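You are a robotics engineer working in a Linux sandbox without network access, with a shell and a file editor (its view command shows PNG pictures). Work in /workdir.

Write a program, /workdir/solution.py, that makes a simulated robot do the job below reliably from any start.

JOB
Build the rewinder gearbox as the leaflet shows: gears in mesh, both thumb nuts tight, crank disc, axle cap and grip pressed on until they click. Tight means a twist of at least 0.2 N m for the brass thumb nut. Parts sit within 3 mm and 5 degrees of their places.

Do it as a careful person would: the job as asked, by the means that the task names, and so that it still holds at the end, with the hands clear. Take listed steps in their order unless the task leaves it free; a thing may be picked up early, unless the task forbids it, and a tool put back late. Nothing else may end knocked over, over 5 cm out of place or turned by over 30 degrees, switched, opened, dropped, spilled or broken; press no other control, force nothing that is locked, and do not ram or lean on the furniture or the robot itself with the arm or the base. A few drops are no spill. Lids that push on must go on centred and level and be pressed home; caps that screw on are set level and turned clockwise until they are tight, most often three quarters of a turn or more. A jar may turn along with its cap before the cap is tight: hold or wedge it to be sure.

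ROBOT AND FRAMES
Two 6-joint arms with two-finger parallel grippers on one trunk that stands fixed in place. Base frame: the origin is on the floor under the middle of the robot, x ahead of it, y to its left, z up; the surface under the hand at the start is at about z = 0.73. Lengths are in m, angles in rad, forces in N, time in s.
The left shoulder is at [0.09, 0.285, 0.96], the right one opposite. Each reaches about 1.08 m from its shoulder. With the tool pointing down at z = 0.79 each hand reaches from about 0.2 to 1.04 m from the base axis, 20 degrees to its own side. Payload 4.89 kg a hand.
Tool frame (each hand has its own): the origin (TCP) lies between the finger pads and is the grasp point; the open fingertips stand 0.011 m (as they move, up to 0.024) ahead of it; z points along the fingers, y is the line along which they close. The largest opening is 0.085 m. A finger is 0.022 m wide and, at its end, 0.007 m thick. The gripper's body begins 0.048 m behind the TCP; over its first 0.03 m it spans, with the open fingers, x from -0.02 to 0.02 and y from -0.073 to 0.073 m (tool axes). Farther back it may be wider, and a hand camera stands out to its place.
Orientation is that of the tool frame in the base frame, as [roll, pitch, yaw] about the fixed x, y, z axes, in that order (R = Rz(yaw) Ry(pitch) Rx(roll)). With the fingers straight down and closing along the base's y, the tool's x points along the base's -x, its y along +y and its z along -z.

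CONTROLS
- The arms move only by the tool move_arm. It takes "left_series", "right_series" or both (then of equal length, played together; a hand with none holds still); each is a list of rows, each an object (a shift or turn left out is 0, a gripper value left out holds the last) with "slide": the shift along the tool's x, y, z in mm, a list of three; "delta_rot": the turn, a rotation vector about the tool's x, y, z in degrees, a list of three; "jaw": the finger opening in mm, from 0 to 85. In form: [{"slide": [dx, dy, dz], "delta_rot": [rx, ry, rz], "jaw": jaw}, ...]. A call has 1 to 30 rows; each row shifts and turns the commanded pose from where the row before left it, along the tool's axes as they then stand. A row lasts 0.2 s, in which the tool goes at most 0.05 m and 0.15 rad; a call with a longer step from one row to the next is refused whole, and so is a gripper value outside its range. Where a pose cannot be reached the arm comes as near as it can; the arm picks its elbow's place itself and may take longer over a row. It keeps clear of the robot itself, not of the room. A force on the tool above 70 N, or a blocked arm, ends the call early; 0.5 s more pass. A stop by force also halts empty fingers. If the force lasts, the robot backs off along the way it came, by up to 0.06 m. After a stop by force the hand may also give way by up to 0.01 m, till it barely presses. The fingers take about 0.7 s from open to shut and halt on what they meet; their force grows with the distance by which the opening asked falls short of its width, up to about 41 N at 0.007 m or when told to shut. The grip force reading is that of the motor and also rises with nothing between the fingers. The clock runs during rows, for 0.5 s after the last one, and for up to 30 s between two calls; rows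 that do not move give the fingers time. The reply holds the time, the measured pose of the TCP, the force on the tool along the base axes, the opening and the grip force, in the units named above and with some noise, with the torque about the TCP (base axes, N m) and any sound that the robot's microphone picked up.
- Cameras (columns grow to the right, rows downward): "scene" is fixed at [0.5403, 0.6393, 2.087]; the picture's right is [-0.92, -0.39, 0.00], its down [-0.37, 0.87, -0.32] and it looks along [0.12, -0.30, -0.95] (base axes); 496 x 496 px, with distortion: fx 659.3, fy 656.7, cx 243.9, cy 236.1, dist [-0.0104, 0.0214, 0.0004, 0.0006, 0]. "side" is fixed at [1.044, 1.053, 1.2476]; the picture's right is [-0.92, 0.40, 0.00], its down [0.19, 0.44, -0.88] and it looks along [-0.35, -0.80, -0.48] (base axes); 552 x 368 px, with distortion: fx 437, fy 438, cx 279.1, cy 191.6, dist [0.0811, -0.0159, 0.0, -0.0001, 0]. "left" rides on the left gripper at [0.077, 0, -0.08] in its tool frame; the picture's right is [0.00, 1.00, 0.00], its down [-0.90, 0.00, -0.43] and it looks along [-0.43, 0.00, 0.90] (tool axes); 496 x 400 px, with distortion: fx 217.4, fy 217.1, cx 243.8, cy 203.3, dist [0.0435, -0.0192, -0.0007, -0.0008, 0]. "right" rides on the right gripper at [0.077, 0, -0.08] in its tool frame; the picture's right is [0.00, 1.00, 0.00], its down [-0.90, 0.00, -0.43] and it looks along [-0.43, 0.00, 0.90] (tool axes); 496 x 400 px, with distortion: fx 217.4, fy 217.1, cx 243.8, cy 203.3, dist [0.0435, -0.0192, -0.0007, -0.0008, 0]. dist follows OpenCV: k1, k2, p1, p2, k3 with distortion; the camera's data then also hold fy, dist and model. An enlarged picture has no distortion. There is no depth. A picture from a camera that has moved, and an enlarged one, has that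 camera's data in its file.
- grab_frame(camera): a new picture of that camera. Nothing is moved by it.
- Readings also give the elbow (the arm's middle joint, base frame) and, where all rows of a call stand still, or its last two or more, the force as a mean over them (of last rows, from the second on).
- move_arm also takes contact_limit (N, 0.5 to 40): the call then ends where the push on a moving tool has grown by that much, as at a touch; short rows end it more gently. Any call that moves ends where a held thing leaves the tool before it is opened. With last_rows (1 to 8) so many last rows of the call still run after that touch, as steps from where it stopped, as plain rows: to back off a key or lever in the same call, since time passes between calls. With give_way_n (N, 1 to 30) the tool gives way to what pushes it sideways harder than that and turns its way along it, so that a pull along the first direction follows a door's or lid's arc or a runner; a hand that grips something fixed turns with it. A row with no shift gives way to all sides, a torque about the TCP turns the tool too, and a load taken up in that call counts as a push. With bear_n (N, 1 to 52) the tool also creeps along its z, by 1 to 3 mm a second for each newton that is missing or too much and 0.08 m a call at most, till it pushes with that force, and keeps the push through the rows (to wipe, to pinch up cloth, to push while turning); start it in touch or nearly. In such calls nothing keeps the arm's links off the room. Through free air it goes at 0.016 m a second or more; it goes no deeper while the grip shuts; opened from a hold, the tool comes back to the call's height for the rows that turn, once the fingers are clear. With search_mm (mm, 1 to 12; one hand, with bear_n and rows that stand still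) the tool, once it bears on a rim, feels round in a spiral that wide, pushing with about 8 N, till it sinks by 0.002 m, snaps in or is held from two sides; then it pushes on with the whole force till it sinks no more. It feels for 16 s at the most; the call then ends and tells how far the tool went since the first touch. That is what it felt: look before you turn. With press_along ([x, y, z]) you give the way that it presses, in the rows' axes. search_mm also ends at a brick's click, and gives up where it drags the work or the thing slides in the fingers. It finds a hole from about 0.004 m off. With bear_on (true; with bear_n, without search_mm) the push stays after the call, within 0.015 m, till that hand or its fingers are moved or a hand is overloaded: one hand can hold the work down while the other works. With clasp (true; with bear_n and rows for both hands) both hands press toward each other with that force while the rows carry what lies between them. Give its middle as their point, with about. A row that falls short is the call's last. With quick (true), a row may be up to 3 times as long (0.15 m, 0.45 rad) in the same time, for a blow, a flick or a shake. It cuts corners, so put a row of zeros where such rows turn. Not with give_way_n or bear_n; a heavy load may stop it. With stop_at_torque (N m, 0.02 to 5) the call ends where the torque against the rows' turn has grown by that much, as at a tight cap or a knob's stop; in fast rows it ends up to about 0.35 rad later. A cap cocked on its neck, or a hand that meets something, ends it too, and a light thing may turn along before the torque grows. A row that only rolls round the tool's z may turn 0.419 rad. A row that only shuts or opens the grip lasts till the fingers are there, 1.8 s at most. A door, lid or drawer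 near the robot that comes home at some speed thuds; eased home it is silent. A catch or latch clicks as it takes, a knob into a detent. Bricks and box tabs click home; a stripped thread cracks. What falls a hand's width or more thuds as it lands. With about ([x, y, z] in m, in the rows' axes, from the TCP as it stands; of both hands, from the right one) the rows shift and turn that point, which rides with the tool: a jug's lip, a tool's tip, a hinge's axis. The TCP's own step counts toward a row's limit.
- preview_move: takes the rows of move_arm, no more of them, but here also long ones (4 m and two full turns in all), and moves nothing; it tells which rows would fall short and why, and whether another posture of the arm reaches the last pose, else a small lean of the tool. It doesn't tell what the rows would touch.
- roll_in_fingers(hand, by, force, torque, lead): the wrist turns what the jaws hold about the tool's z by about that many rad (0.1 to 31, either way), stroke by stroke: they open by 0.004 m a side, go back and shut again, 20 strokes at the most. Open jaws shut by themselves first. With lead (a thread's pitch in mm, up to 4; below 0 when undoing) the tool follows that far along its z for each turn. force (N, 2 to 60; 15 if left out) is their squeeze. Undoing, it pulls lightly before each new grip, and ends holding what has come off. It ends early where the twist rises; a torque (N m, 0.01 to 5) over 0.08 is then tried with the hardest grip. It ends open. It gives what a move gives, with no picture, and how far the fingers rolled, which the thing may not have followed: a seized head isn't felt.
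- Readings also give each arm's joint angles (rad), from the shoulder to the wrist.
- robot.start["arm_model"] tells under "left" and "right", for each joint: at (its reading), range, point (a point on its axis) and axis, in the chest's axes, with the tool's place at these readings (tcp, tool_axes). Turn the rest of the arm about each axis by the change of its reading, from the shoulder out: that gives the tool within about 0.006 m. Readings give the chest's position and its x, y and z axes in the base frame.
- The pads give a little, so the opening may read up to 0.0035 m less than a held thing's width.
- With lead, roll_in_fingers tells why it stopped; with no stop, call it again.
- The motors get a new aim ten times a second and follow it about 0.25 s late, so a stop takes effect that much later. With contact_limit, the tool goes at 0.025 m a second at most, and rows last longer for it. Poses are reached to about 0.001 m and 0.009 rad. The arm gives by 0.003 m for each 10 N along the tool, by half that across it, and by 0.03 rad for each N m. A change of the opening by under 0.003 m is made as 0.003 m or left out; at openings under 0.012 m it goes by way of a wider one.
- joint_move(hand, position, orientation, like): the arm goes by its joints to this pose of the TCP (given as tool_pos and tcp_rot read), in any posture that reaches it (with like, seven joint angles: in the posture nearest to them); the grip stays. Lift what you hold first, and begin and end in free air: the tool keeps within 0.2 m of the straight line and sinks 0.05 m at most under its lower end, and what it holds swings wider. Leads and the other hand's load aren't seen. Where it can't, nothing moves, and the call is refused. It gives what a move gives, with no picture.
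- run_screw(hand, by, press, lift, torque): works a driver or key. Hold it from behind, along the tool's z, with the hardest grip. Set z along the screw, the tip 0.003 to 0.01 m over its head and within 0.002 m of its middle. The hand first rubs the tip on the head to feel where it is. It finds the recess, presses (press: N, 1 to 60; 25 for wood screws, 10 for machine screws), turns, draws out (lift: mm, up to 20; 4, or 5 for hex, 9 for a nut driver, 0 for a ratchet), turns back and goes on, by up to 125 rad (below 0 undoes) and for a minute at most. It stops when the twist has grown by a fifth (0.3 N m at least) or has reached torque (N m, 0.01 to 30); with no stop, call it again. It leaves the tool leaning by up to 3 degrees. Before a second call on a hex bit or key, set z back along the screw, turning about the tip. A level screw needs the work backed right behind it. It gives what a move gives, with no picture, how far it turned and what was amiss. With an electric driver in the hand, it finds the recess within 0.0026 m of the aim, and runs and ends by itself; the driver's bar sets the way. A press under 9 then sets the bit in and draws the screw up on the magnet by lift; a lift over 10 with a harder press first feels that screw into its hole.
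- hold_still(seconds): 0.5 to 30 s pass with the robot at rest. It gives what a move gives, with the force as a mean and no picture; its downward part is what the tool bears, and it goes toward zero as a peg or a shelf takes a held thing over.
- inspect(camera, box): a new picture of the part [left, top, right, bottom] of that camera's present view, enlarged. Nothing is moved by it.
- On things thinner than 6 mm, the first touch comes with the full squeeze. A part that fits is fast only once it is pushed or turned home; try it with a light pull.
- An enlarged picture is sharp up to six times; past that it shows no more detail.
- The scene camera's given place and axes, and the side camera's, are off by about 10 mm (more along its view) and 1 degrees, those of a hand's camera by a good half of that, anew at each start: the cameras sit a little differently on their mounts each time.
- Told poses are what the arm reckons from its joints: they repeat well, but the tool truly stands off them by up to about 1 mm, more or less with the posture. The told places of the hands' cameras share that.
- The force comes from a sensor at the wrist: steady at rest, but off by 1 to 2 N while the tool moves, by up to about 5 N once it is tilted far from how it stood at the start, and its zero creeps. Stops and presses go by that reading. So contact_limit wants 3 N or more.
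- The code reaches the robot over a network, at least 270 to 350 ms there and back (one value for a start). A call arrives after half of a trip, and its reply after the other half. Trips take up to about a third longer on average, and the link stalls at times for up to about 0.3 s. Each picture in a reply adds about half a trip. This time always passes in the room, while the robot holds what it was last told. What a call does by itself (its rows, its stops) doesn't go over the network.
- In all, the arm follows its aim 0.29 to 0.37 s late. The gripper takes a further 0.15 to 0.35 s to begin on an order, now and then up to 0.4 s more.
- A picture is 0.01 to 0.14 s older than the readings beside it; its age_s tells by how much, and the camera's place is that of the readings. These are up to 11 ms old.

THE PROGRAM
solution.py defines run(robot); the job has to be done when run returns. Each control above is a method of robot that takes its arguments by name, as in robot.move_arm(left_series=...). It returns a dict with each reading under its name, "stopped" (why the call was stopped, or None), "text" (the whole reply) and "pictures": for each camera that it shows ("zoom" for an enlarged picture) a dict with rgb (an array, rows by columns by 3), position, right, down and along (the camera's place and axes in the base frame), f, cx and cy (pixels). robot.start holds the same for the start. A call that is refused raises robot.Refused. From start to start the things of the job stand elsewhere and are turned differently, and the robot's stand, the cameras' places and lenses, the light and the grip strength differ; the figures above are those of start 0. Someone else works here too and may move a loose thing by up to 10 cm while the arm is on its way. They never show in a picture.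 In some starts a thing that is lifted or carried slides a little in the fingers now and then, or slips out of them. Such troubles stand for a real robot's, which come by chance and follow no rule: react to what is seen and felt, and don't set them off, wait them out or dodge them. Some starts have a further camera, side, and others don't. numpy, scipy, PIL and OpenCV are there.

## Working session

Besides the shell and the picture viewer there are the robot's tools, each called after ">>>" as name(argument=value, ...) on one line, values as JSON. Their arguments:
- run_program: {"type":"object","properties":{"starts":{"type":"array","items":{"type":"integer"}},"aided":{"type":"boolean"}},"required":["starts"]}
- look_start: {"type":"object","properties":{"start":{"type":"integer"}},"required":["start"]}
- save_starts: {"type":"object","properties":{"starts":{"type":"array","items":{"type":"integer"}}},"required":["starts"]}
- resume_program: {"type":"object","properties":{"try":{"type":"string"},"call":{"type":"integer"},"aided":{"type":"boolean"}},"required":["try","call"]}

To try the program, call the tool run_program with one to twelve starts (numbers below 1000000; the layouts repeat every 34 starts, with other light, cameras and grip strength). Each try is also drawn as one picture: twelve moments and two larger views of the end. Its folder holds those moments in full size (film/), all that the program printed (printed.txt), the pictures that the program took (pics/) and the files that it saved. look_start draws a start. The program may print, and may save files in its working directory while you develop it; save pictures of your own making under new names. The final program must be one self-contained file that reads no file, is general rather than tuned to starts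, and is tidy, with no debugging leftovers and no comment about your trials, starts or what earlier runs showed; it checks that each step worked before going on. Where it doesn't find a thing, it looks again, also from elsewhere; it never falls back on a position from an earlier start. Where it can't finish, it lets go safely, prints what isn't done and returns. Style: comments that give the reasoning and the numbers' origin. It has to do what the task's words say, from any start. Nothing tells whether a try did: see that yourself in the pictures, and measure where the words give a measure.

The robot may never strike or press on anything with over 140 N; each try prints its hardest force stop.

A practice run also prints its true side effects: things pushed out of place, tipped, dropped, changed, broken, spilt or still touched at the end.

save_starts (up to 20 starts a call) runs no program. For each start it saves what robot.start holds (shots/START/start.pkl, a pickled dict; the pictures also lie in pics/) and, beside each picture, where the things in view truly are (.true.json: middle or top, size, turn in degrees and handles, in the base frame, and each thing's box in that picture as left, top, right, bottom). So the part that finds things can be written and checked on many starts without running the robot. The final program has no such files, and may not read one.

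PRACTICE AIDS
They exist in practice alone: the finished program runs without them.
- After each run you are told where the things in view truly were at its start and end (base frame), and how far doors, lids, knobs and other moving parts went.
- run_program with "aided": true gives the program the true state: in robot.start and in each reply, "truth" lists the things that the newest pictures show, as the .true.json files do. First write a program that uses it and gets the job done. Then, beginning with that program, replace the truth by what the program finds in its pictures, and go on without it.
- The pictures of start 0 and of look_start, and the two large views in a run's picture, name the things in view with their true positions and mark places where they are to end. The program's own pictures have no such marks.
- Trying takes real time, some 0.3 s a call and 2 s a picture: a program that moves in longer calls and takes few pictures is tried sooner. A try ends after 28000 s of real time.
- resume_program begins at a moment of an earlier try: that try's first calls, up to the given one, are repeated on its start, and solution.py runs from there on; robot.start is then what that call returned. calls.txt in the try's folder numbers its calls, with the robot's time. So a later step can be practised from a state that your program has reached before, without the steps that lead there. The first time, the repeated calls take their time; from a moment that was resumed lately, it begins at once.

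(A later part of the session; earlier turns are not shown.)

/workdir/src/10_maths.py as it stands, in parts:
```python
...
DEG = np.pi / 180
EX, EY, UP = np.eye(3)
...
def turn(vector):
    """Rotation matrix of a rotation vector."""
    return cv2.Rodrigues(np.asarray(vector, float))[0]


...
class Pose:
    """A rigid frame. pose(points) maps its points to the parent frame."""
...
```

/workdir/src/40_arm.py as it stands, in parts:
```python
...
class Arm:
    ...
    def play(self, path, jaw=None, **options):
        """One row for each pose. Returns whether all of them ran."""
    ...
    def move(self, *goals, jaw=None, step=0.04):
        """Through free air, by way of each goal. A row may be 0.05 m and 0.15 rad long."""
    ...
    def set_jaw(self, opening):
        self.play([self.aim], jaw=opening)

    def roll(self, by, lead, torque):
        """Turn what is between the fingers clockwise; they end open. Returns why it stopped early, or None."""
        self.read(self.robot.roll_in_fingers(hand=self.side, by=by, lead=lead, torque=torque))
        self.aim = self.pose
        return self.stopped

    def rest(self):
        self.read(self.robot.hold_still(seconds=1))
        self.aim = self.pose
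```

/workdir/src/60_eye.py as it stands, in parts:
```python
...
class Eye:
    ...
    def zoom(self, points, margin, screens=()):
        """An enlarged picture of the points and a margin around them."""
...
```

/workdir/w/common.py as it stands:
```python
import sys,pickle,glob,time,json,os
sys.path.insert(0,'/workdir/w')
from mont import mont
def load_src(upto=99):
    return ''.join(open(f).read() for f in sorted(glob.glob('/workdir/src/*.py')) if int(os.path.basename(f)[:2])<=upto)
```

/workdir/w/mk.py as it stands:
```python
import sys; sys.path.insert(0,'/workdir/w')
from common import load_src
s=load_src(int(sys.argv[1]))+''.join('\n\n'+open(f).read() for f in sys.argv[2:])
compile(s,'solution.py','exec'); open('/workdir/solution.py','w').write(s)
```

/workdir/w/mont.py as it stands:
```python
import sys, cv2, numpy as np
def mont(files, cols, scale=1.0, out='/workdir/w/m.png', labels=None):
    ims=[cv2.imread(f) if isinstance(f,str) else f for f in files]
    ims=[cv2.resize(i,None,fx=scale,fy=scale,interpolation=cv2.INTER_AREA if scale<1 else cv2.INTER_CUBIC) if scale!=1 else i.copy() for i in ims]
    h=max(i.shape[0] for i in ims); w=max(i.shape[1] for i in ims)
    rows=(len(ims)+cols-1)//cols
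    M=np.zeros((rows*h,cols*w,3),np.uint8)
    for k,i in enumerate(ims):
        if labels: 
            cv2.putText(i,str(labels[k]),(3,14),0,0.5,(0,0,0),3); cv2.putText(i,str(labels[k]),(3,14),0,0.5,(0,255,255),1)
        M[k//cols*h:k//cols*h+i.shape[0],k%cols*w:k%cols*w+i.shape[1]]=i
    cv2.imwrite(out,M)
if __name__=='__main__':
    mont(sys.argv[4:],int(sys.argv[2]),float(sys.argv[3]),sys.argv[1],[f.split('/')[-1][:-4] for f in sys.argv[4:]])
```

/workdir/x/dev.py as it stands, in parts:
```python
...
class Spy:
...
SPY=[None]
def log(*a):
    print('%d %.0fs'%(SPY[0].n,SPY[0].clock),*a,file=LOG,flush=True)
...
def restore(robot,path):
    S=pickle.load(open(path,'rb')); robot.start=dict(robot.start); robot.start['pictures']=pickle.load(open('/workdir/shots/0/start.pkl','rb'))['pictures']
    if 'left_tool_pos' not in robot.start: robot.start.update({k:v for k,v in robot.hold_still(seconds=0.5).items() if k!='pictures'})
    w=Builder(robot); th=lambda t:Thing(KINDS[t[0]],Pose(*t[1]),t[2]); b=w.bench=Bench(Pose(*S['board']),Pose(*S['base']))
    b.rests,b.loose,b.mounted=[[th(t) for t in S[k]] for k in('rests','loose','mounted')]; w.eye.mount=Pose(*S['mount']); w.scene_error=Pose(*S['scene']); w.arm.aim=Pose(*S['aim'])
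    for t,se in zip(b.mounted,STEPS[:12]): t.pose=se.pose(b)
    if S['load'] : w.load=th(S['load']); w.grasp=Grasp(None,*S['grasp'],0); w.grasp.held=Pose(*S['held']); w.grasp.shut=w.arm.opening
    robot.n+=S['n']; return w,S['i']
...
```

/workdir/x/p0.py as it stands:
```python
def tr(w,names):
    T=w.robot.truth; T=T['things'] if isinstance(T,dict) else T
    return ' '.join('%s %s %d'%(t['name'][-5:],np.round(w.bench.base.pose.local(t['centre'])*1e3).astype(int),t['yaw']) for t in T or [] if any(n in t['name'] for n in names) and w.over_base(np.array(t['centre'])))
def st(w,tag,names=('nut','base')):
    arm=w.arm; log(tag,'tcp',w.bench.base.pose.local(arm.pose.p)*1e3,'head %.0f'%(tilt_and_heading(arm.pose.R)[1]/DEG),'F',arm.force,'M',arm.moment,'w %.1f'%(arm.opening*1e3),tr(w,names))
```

```bash
cd /workdir && cut -c1-230 runs/021_start13/log.txt | tail -n +131 | head -60; ls runs/021_start13/ov | tail -40 | tr '\n' ' '; cd runs/021_start13/ov && python3 /workdir/w/mont.py /tmp/m.png 3 0.8 0637_disc.jpg 0651_disc.jpg 0657_disc.jpg 0658_seat.jpg 0607_disc.jpg 0613_disc.jpg
```

```text
657 1500s   disc 0.42 yaw 12.9
658 1500s seat grip False 0.08/0.57 [ 0.    0.   -3.23] tilt 0.0
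658 1500s TROUBLE in step the grip is not on its seat
660 1506s recovered, load False
664 1509s   base True 0.53 3 [ 0.75 -1.16  0.47] [-0.02  0.01 -0.04]
672 1519s   base False 0.37 3 [ 1.58  0.59 -0.02] [-0.    0.    0.36]
676 1524s   base True 0.51 3 [-1.85  0.67 -0.46] [-0.04  0.    1.38]
678 1529s seat grip False 0.05/0.00 [ 0.   -0.   -0.07] tilt 0.0
697 1536s AFAR
702 1558s examine grip GONE 0.00/0.00 [765.9  163.17 778.12] tilt 90 low 41.6
706 1579s examine grip GONE 0.45/0.00 [939.18 603.09 738.08] tilt 90 low 1.5
710 1591s examine grip GONE 0.44/0.00 [921.6  585.45 738.3 ] tilt 90 low 1.7
726 1623s ABOVE
730 1631s examine grip GONE 0.99/0.00 [801.34 186.31 744.52] tilt 27 low -0.5
734 1652s examine grip GONE 0.29/0.00 [906.3  554.91 759.35] tilt 71 low 18.9
738 1665s examine grip GONE 0.47/0.00 [818.18 478.98 740.21] tilt 90 low 3.8
738 1665s TROUBLE in step the grip was not found
740 1673s recovered, load False
744 1675s   base True 0.49 3 [-5.21  1.04 -0.3 ] [-0.    0.02  0.12]
749 1683s   base False 0.30 2 [29.32 -2.56 -0.02] [-0.    0.   -0.65]
753 1686s   base False 0.31 3 [-2.24 -0.58 -0.01] [-0.   -0.    3.69]
772 1696s AFAR
777 1718s   base False 0.14 3 [-0.92  0.41 -0.02] [-0.   -0.    0.46]
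795 1727s AFAR
799 1747s   base False 0.11 3 [-0.74  0.02  0.  ] [0.   0.   0.16]
799 1747s TROUBLE in sight the base was not found
801 1753s recovered, load False
805 1756s   base True 0.76 3 [-0.08  0.56  0.16] [-0.02 -0.   -0.13]
811 1764s   base False 0.01 3 [-0.06 -0.22  0.  ] [-0.    0.   -0.09]
815 1774s   base False 0.09 3 [-18.23  19.93   0.  ] [  0.  -0. -17.]
834 1783s AFAR
838 1803s   base False 0.02 3 [-16.57  32.19  -0.  ] [ -0.    -0.   -30.88]
856 1812s AFAR
860 1832s   base False 0.01 3 [0.02 0.01 0.  ] [ 0. -0.  0.]
860 1832s TROUBLE in sight the base was not found
862 1837s recovered, load False
865 1839s   base False 0.01 2 [11.82 -9.07 -0.  ] [  0.     0.   -46.96]
869 1842s   base False 0.01 3 [ 0.2  -0.28  0.  ] [-0.   -0.    0.01]
887 1851s AFAR
887 1851s TROUBLE in sight no place to look at the base from
889 1868s recovered, load False
894 1874s   base False 0.02 3 [ 0.23 -0.32 -0.  ] [-0.    0.   -0.01]
894 1874s TROUBLE in sight no place to look at the base from
894 1874s done no place to look at the base from tcp [ 159.47 -246.32    1.45] head 86 F [-0.3  1.2 -0.1] M [-0.16 -0.06 -0.03] w 61.6  base [0 0 1] -134
0607_disc.jpg 0612_base.jpg 0613_disc.jpg 0614_seat.jpg 0619_pick.jpg 0627_ex.jpg 0632_pick.jpg 0636_base.jpg 0637_disc.jpg 0638_load.jpg 0640_load.jpg 0642_load.jpg 0650_base.jpg 0651_disc.jpg 0656_base.jpg 0657_disc.jpg 0658_seat.jpg 0664_base.jpg 0672_base.jpg 0676_base.jpg 0678_seat.jpg 0702_ex.jpg 0706_ex.jpg 0710_ex.jpg 0730_ex.jpg 0734_ex.jpg 0738_ex.jpg 0744_base.jpg 0749_base.jpg 0753_base.jpg 0777_base.jpg 0799_base.jpg 0805_base.jpg 0811_base.jpg 0815_base.jpg 0838_base.jpg 0860_base.jpg 0865_base.jpg 0869_base.jpg 0894_base.jpg 
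```

View /tmp/m.png

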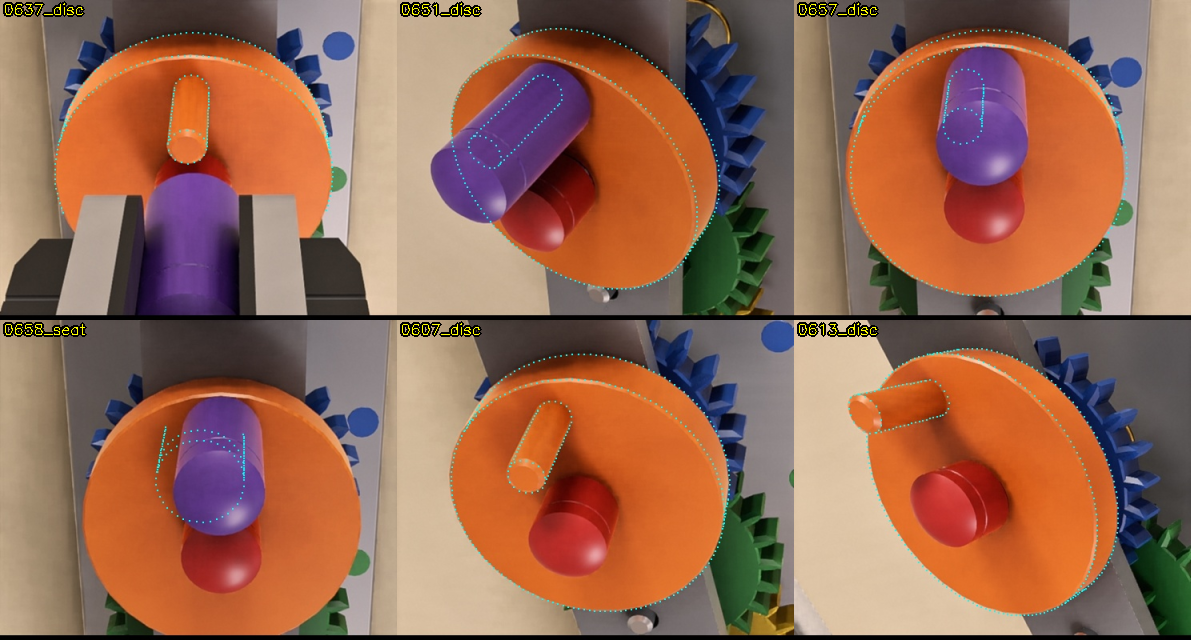

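```bash
cd /workdir/runs/021_start13/ov && python3 /workdir/w/mont.py /tmp/m.png 1 0.62 0664_base.jpg 0672_base.jpg 0676_base.jpg 0744_base.jpg 0460_base.jpg
```

```text
(no output)
```

View /tmp/m.png

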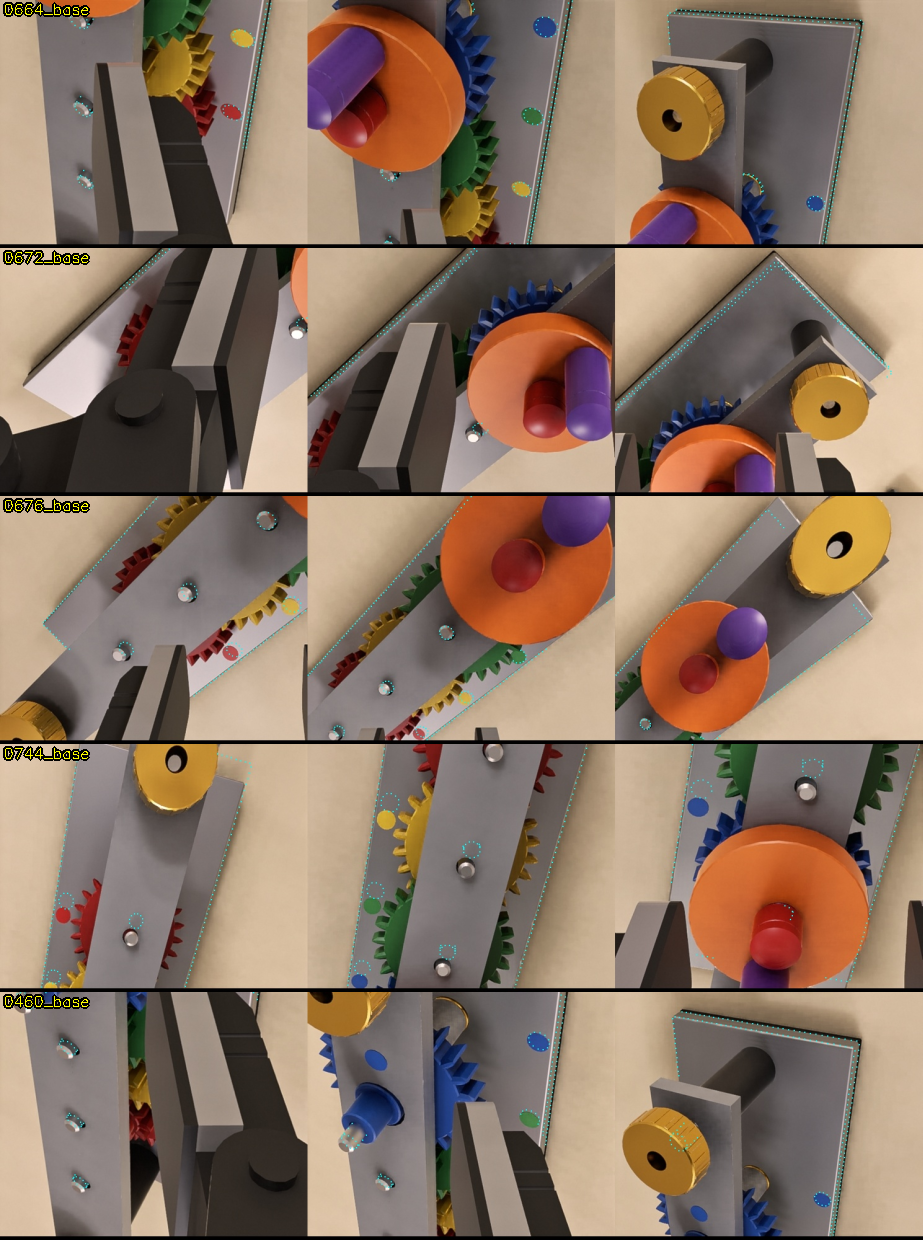

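```bash
cd /workdir && sed -n 415,423p runs/021_start13/calls.txt | cut -c1-300; cat > x/p1.py <<'EOF'
def run(robot):
    robot=SPY[0]=Spy(robot); w,i=restore(robot,'/workdir/runs/021_start13/state387.pkl'); arm=w.arm
    try:
        arm.rest(); st(w,'open'); arm.set_jaw(0); st(w,'shut')
        for k in range(14):
            arm.play([arm.aim@Pose(R=turn(UP*DEG))]); m=arm.moment[2]; w.eye.zoom(arm.aim.p,0.03); arm.play([arm.aim]*3); st(w,'twist %.2f'%m)
        arm.set_jaw(0.037); w.eye.zoom(arm.aim.p,0.03); st(w,'open')
    except Exception: log(traceback.format_exc())
EOF
python3 w/mk.py 90 x/dev.py x/p0.py x/p1.py
```

```text
415 919.7 s roll_in_fingers
416 926.1 s move_arm
417 990.7 s roll_in_fingers
418 995.3 s move_arm
419 997.0 s move_arm
420 999.4 s move_arm
421 1001.0 s move_arm
422 1002.7 s move_arm
423 1005.0 s move_arm
```

>>> resume_program(try="runs/021_start13", call=38, aided=true)

```text
start 13: the program ran to its end; ended at 113 s after 46 calls; force stops 0; side effects: none; picture: runs/022_start13/film.png
truly, at the start (base frame, m): gearbox base middle [0.837, 0.224, 0.777], turned -135.0 degrees; train gear middle [1.053, 0.494, 0.76], turned 160.0 degrees; short gear spacer middle [0.768, 0.376, 0.746], turned -61.0 degrees; train gear middle [0.921, 0.176, 0.755], turned -76.0 degrees; medium gear spacer middle [0.853, 0.47, 0.751], turned -92.0 degrees; train gear middle [0.989, 0.552, 0.75], turned -55.0 degrees; tall gear spacer middle [0.939, 0.445, 0.755], turned 94.0 degrees; train gear middle [0.876, 0.398, 0.755], turned 154.0 degrees; gearbox pillar middle [0.851, 0.098, 0.761], turned 153.0 degrees; gearbox pillar middle [0.727, 0.008, 0.761], turned -135.0 degrees; gearbox bridge middle [0.745, 0.295, 0.754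], turned -135.0 degrees; brass thumb nut middle [0.628, 0.313, 0.737], turned -76.0 degrees; brass thumb nut middle [0.642, -0.045, 0.748], turned 89.0 degrees; crank disc middle [0.518, 0.064, 0.756], turned 124.0 degrees; axle cap middle [0.547, 0.129, 0.749], turned -26.0 degrees; crank grip middle [0.633, 0.123, 0.748], turned 83.0 degrees
truly, at the end (base frame, m): gearbox base middle [0.837, 0.224, 0.777], turned -135.0 degrees; train gear middle [1.053, 0.494, 0.76], turned 160.0 degrees; short gear spacer middle [0.768, 0.376, 0.746], turned -61.0 degrees; train gear middle [0.921, 0.176, 0.755], turned -76.0 degrees; medium gear spacer middle [0.853, 0.47, 0.751], turned -92.0 degrees; train gear middle [0.989, 0.552, 0.75], turned -55.0 degrees; tall gear spacer middle [0.939, 0.445, 0.755], turned 94.0 degrees; train gear middle [0.876, 0.398, 0.755], turned 154.0 degrees; gearbox pillar middle [0.851, 0.098, 0.761], turned 153.0 degrees; gearbox pillar middle [0.727, 0.008, 0.761], turned -135.0 degrees; gearbox bridge middle [0.745, 0.295, 0.754], turned -135.0 degrees; brass thumb nut middle [0.628, 0.313, 0.737], turned -76.0 degrees; brass thumb nut middle [0.642, -0.045, 0.748], turned 89.0 degrees; crank disc middle [0.518, 0.064, 0.756], turned 124.0 degrees; axle cap middle [0.547, 0.129, 0.749], turned -26.0 degrees; crank grip middle [0.633, 0.123, 0.748], turned 83.0 degrees
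```

>>> resume_program(try="runs/021_start13", call=418, aided=true)

```text
start 13: the program ran to its end; ended at 1049 s after 46 calls; force stops 0; side effects: none; picture: runs/023_start13/film.png
truly, at the start (base frame, m): gearbox base middle [0.837, 0.224, 0.777], turned -135.0 degrees; train gear middle [1.053, 0.494, 0.76], turned 160.0 degrees; short gear spacer middle [0.768, 0.376, 0.746], turned -61.0 degrees; train gear middle [0.921, 0.176, 0.755], turned -76.0 degrees; medium gear spacer middle [0.853, 0.47, 0.751], turned -92.0 degrees; train gear middle [0.989, 0.552, 0.75], turned -55.0 degrees; tall gear spacer middle [0.939, 0.445, 0.755], turned 94.0 degrees; train gear middle [0.876, 0.398, 0.755], turned 154.0 degrees; gearbox pillar middle [0.851, 0.098, 0.761], turned 153.0 degrees; gearbox pillar middle [0.727, 0.008, 0.761], turned -135.0 degrees; gearbox bridge middle [0.745, 0.295, 0.754], turned -135.0 degrees; brass thumb nut middle [0.628, 0.313, 0.737], turned -76.0 degrees; brass thumb nut middle [0.642, -0.045, 0.748], turned 89.0 degrees; crank disc middle [0.518, 0.064, 0.756], turned 124.0 degrees; axle cap middle [0.547, 0.129, 0.749], turned -26.0 degrees; crank grip middle [0.633, 0.123, 0.748], turned 83.0 degrees
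truly, at the end (base frame, m): gearbox base middle [0.834, 0.227, 0.777], turned -134.0 degrees; train gear middle [0.87, 0.264, 0.769], turned -79.0 degrees; train gear middle [0.846, 0.239, 0.773], turned -35.0 degrees; train gear middle [0.821, 0.215, 0.777], turned -29.0 degrees; tall gear spacer middle [0.798, 0.19, 0.764], turned 124.0 degrees; train gear middle [0.797, 0.19, 0.791], turned -175.0 degrees; gearbox pillar middle [0.761, 0.153, 0.769], turned -146.0 degrees; gearbox pillar middle [0.906, 0.301, 0.769], turned -76.0 degrees; gearbox bridge middle [0.833, 0.228, 0.791], turned -134.0 degrees; brass thumb nut middle [0.906, 0.301, 0.8], turned -43.0 degrees; brass thumb nut middle [0.642, -0.045, 0.748], turned 89.0 degrees; crank disc middle [0.518, 0.064, 0.756], turned 124.0 degrees; axle cap middle [0.588, 0.096, 0.749], turned -35.0 degrees; crank grip middle [0.634, 0.123, 0.749], turned 0.0 degrees; beige work board middle [0.822, 0.238, 0.74], turned -135.0 degrees; gearbox leaflet middle [1.021, 0.056, 0.863], turned -135.0 degrees
```

```bash
cd /workdir && cut -c1-200 runs/023_start13/log.txt
```

```text
388 997s open tcp [-103.8     0.5    80.51] head 46 F [ 0.7  0.1 -0.5] M [-0.01  0.1   0.  ] w 37.4  base [-1  0 35] -134 b nut [-105    0   58] -39
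389 999s shut tcp [-103.8     0.64   80.61] head 46 F [ 0.7 -0.2 -0.3] M [-0.03  0.03  0.01] w 24.8  base [-1  0 35] -134 b nut [-105    0   58] -39
392 1002s twist 0.19 tcp [-103.87    0.71   80.61] head 45 F [1.3 0.3 0.1] M [0.07 0.21 0.1 ] w 24.8  base [-1  0 35] -134 b nut [-105    0   58] -39
395 1006s twist 0.15 tcp [-103.8     0.64   80.61] head 44 F [ 1.1  0.7 -0.5] M [-0.1   0.06  0.08] w 24.8  base [-1  0 35] -134 b nut [-105    0   58] -39
398 1009s twist 0.15 tcp [-103.8     0.64   80.61] head 43 F [ 0.3  0.2 -0.5] M [-0.01  0.03  0.07] w 24.8  base [-1  0 35] -134 b nut [-105    0   58] -39
401 1013s twist 0.15 tcp [-103.8     0.64   80.61] head 42 F [-0.2 -0.2  0.1] M [-0.03  0.04  0.09] w 24.8  base [-1  0 35] -134 b nut [-105    0   58] -39
404 1016s twist 0.18 tcp [-103.8     0.64   80.61] head 41 F [ 0.6  0.1 -0.1] M [-0.04  0.08  0.1 ] w 24.5  base [-1  0 35] -134 b nut [-105    0   58] -39
407 1020s twist 0.20 tcp [-103.8     0.64   80.61] head 40 F [ 0.7 -0.2 -0.6] M [0.   0.02 0.1 ] w 24.5  base [-1  0 35] -134 b nut [-105    0   58] -39
410 1023s twist 0.23 tcp [-103.73    0.71   80.61] head 39 F [0.1 0.8 0. ] M [-0.05  0.02  0.14] w 24.5  base [-1  0 35] -134 b nut [-105    0   58] -40
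413 1026s twist 0.23 tcp [-103.73    0.71   80.61] head 38 F [ 0.9  0.5 -0.4] M [-0.09  0.05  0.12] w 24.5  base [-1  0 35] -134 b nut [-105    0   58] -40
416 1030s twist 0.29 tcp [-103.73    0.71   80.61] head 37 F [ 0.   0.8 -0.8] M [-0.13 -0.04  0.14] w 24.5  base [-1  0 35] -134 b nut [-105    0   58] -40
419 1033s twist 0.27 tcp [-103.73    0.71   80.61] head 36 F [-0.2  0.6  0. ] M [0.08 0.03 0.09] w 24.5  base [-1  0 35] -134 b nut [-105    0   58] -41
422 1037s twist 0.32 tcp [-103.8     0.78   80.61] head 35 F [ 0.2  0.9 -0.6] M [-0.12 -0.02  0.14] w 24.8  base [-1  0 35] -134 b nut [-104    1   58] -41
425 1040s twist 0.34 tcp [-103.8     0.78   80.61] head 34 F [ 0.2  0.8 -0.6] M [-0.22 -0.1   0.14] w 24.8  base [-1  0 35] -134 b nut [-104    1   58] -42
428 1044s twist 0.37 tcp [-103.8     0.78   80.61] head 33 F [-0.6  1.   0.3] M [0.05 0.01 0.15] w 24.8  base [-1  0 35] -134 b nut [-104    1   58] -42
431 1047s twist 0.36 tcp [-103.8     0.78   80.61] head 32 F [-0.1  0.2 -0.2] M [0.11 0.03 0.12] w 24.8  base [-1  0 35] -134 b nut [-104    1   58] -43
433 1049s open tcp [-103.8     0.78   80.51] head 32 F [ 0.1  0.6 -0.7] M [-0.09  0.    0.01] w 37.1  base [-1  0 35] -134 b nut [-104    1   58] -43
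```

```bash
cd /workdir && cat > x/p1.py <<'EOF'
def run(robot):
    robot=SPY[0]=Spy(robot); w,i=restore(robot,'/workdir/runs/021_start13/state387.pkl'); arm=w.arm
    try:
        arm.rest(); tool=arm.aim; st(w,'open')
        T=robot.truth; log(type(T), [t for t in (T['things'] if isinstance(T,dict) else T) if 'nut' in t['name']][:1], list(T) if isinstance(T,dict) else '')
        for tq in (0.3,0.4,0.4,0.5,0.5,0.7):
            arm.roll(3,1.0,tq); arm.move(tool); w.eye.zoom(arm.aim.p,0.03); st(w,'rolled %.1f'%tq)
        arm.set_jaw(0)
        for k in range(10):
            arm.play([arm.aim@Pose(R=turn(UP*3*DEG))]); m=arm.moment[2]; w.eye.zoom(arm.aim.p,0.03); st(w,'twist %.2f'%m)
        arm.set_jaw(0.037); arm.set_jaw(0)
        for k in range(10):
            arm.play([arm.aim@Pose(R=turn(-UP*3*DEG))]); m=arm.moment[2]; w.eye.zoom(arm.aim.p,0.03); st(w,'undo %.2f'%m)
    except Exception: log(traceback.format_exc())
EOF
python3 w/mk.py 90 x/dev.py x/p0.py x/p1.py
```

```text
(no output)
```

>>> resume_program(try="runs/021_start13", call=418, aided=true)

```text
start 13: the program ran to its end; ended at 1146 s after 62 calls; force stops 0; side effects: train nut1 is still touched; picture: runs/024_start13/film.png
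truly, at the start (base frame, m): gearbox base middle [0.837, 0.224, 0.777], turned -135.0 degrees; train gear middle [1.053, 0.494, 0.76], turned 160.0 degrees; short gear spacer middle [0.768, 0.376, 0.746], turned -61.0 degrees; train gear middle [0.921, 0.176, 0.755], turned -76.0 degrees; medium gear spacer middle [0.853, 0.47, 0.751], turned -92.0 degrees; train gear middle [0.989, 0.552, 0.75], turned -55.0 degrees; tall gear spacer middle [0.939, 0.445, 0.755], turned 94.0 degrees; train gear middle [0.876, 0.398, 0.755], turned 154.0 degrees; gearbox pillar middle [0.851, 0.098, 0.761], turned 153.0 degrees; gearbox pillar middle [0.727, 0.008, 0.761], turned -135.0 degrees; gearbox bridge middle [0.745, 0.295, 0.754], turned -135.0 degrees; brass thumb nut middle [0.628, 0.313, 0.737], turned -76.0 degrees; brass thumb nut middle [0.642, -0.045, 0.748], turned 89.0 degrees; crank disc middle [0.518, 0.064, 0.756], turned 124.0 degrees; axle cap middle [0.547, 0.129, 0.749], turned -26.0 degrees; crank grip middle [0.633, 0.123, 0.748], turned 83.0 degrees
truly, at the end (base frame, m): gearbox base middle [0.833, 0.227, 0.777], turned -134.0 degrees; train gear middle [0.87, 0.264, 0.769], turned -78.0 degrees; train gear middle [0.846, 0.24, 0.773], turned -35.0 degrees; train gear middle [0.821, 0.215, 0.777], turned -29.0 degrees; tall gear spacer middle [0.797, 0.19, 0.764], turned 124.0 degrees; train gear middle [0.797, 0.19, 0.791], turned -175.0 degrees; gearbox pillar middle [0.761, 0.152, 0.769], turned -146.0 degrees; gearbox pillar middle [0.906, 0.302, 0.769], turned -75.0 degrees; gearbox bridge middle [0.834, 0.228, 0.791], turned -134.0 degrees; brass thumb nut middle [0.906, 0.302, 0.8], turned -49.0 degrees; brass thumb nut middle [0.642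, -0.045, 0.748], turned 89.0 degrees; crank disc middle [0.518, 0.064, 0.756], turned 124.0 degrees; axle cap middle [0.588, 0.096, 0.749], turned -35.0 degrees; crank grip middle [0.634, 0.123, 0.749], turned 0.0 degrees; beige work board middle [0.822, 0.238, 0.74], turned -135.0 degrees; gearbox leaflet middle [1.021, 0.056, 0.863], turned -135.0 degrees
```

```bash
cd /workdir && cut -c1-330 runs/024_start13/log.txt | grep -v "  roll " | sed 's/tcp.*head/head/'
```

```text
388 997s open head 46 F [ 0.7  0.1 -0.5] M [-0.01  0.1   0.  ] w 37.4  base [-1  0 35] -134 b nut [-105    0   58] -39
388 997s <class 'list'> [{'name': 'brass thumb nut', 'centre': [0.906, 0.302, 0.8], 'size': [0.025, 0.025, 0.013], 'yaw': -39.0, 'tilt': 0, 'foot_top_z': [0.794, 0.807]}] 
389 1011s    ~ roll_in_fingers {'hand': 'left', 'by': 3, 'lead': 1.0, 'torque': 0.3} the twist at the wrist rose to the torque asked for ['fingers rolled: 0.0', 'strokes: 2']
391 1013s rolled 0.3 head 46 F [ 0.4 -0.2 -0.8] M [0.03 0.05 0.02] w 37.4  base [-1  0 35] -134 b nut [-105    0   58] -43
392 1031s    ~ roll_in_fingers {'hand': 'left', 'by': 3, 'lead': 1.0, 'torque': 0.4} the twist at the wrist rose to the torque asked for ['fingers rolled: 0.89', 'strokes: 2']
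394 1033s rolled 0.4 head 45 F [ 0.7  0.  -0.8] M [0.01 0.08 0.02] w 37.4  base [-1  0 35] -134 b nut [-105    0   58] -45
395 1050s    ~ roll_in_fingers {'hand': 'left', 'by': 3, 'lead': 1.0, 'torque': 0.4} the twist at the wrist rose to the torque asked for ['fingers rolled: 0.925', 'strokes: 2']
397 1052s rolled 0.4 head 46 F [ 0.1 -0.2 -0.3] M [0.03 0.   0.02] w 37.1  base [-1  0 35] -134 b nut [-105    0   58] -46
398 1065s    ~ roll_in_fingers {'hand': 'left', 'by': 3, 'lead': 1.0, 'torque': 0.5} None ['fingers rolled: 3.002', 'strokes: 2']
400 1071s rolled 0.5 head 46 F [ 0.2  0.1 -0.1] M [-0.01  0.02  0.  ] w 37.1  base [ 0 -1 35] -134 b nut [-105    0   58] -49
401 1082s    ~ roll_in_fingers {'hand': 'left', 'by': 3, 'lead': 1.0, 'torque': 0.5} None ['fingers rolled: 3.002', 'strokes: 2']
403 1088s rolled 0.5 head 46 F [ 0.3  0.1 -0.5] M [0.01 0.03 0.02] w 37.4  base [-1  0 35] -134 b nut [-105    0   58] -50
404 1100s    ~ roll_in_fingers {'hand': 'left', 'by': 3, 'lead': 1.0, 'torque': 0.7} None ['fingers rolled: 3.002', 'strokes: 2']
406 1106s rolled 0.7 head 45 F [ 0.2 -0.7 -0.3] M [0.09 0.01 0.01] w 37.1  base [ 0 -1 35] -134 b nut [-105    0   58] -52
409 1109s twist 0.41 head 43 F [ 1.2 -0.5 -0.2] M [0.04 0.08 0.41] w 24.8  base [ 0 -1 35] -134 b nut [-105    0   58] -52
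411 1111s twist 0.34 head 40 F [-0.2  0.1 -0.2] M [-0.05 -0.08  0.34] w 24.8  base [ 0 -1 35] -134 b nut [-105    0   58] -53
413 1113s twist 0.28 head 37 F [-0.1 -0.1 -0.2] M [ 0.04 -0.05  0.28] w 24.8  base [ 0 -1 35] -134 b nut [-105    0   58] -53
415 1114s twist 0.24 head 34 F [-0.1 -0.3 -0.1] M [ 0.05 -0.03  0.24] w 24.8  base [ 0 -1 35] -134 b nut [-105    0   58] -53
417 1116s twist 0.19 head 31 F [ 0.3 -0.1  0. ] M [ 0.01 -0.01  0.19] w 24.8  base [ 0 -1 35] -134 b nut [-105    0   58] -53
419 1118s twist 0.18 head 28 F [0.1 0.2 0. ] M [-0.07 -0.02  0.18] w 24.8  base [ 0 -1 35] -134 b nut [-105    0   58] -53
421 1120s twist 0.22 head 25 F [ 2.6 -0.1 -0.6] M [ 0.04 -0.14  0.22] w 24.5  base [ 0 -1 35] -134 b nut [-105    0   58] -53
423 1121s twist 0.33 head 22 F [ 0.1 -0.6  0. ] M [ 0.07 -0.05  0.33] w 24.8  base [ 0 -1 35] -134 b nut [-105    0   58] -54
425 1123s twist 0.35 head 19 F [ 0.4  0.1 -1.2] M [-0.02  0.03  0.35] w 24.8  base [ 0 -1 35] -134 b nut [-105    0   58] -54
427 1125s twist 0.35 head 16 F [ 0.4 -0.5 -0.6] M [0.05 0.04 0.35] w 24.8  base [ 0 -1 35] -134 b nut [-105    0   58] -54
431 1130s undo -0.24 head 18 F [ 0.8  0.3 -0.3] M [-0.07  0.12 -0.24] w 24.8  base [ 0 -1 35] -134 b nut [-105    0   58] -54
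433 1132s undo -0.21 head 21 F [ 0.   0.4 -0.4] M [-0.03 -0.01 -0.21] w 24.8  base [ 0 -1 35] -134 b nut [-105    0   58] -54
435 1134s undo -0.28 head 24 F [-0.1  0.8 -0.6] M [-0.03 -0.03 -0.28] w 24.5  base [ 0 -1 35] -134 b nut [-105    0   58] -53
437 1135s undo -0.36 head 27 F [ 0.   0.3 -0.5] M [ 0.01 -0.14 -0.36] w 24.5  base [ 0 -1 35] -134 b nut [-105    0   58] -53
439 1137s undo -0.38 head 30 F [ 0.1  0.6 -0.5] M [ 0.    0.04 -0.38] w 24.8  base [ 0 -1 35] -134 b nut [-105    0   58] -52
441 1139s undo -0.39 head 33 F [0.2 0.5 0.2] M [ 0.    0.02 -0.39] w 24.8  base [ 0 -1 35] -134 b nut [-105    0   58] -51
443 1140s undo -0.33 head 36 F [-0.2  0.2 -0.7] M [-0.01 -0.01 -0.33] w 24.8  base [ 0 -1 35] -134 b nut [-105    0   58] -50
445 1142s undo -0.29 head 39 F [-0.3  0.3 -0.9] M [ 0.   -0.02 -0.29] w 24.8  base [ 0 -1 35] -134 b nut [-105    0   58] -50
447 1144s undo -0.26 head 42 F [-0.6  0.7 -0.1] M [-0.06 -0.1  -0.26] w 24.8  base [ 0 -1 35] -134 b nut [-105    0   58] -49
449 1146s undo -0.18 head 45 F [-0.4  0.8 -0.7] M [-0.08 -0.06 -0.18] w 24.8  base [ 0 -1 35] -134 b nut [-105    0   58] -49
```

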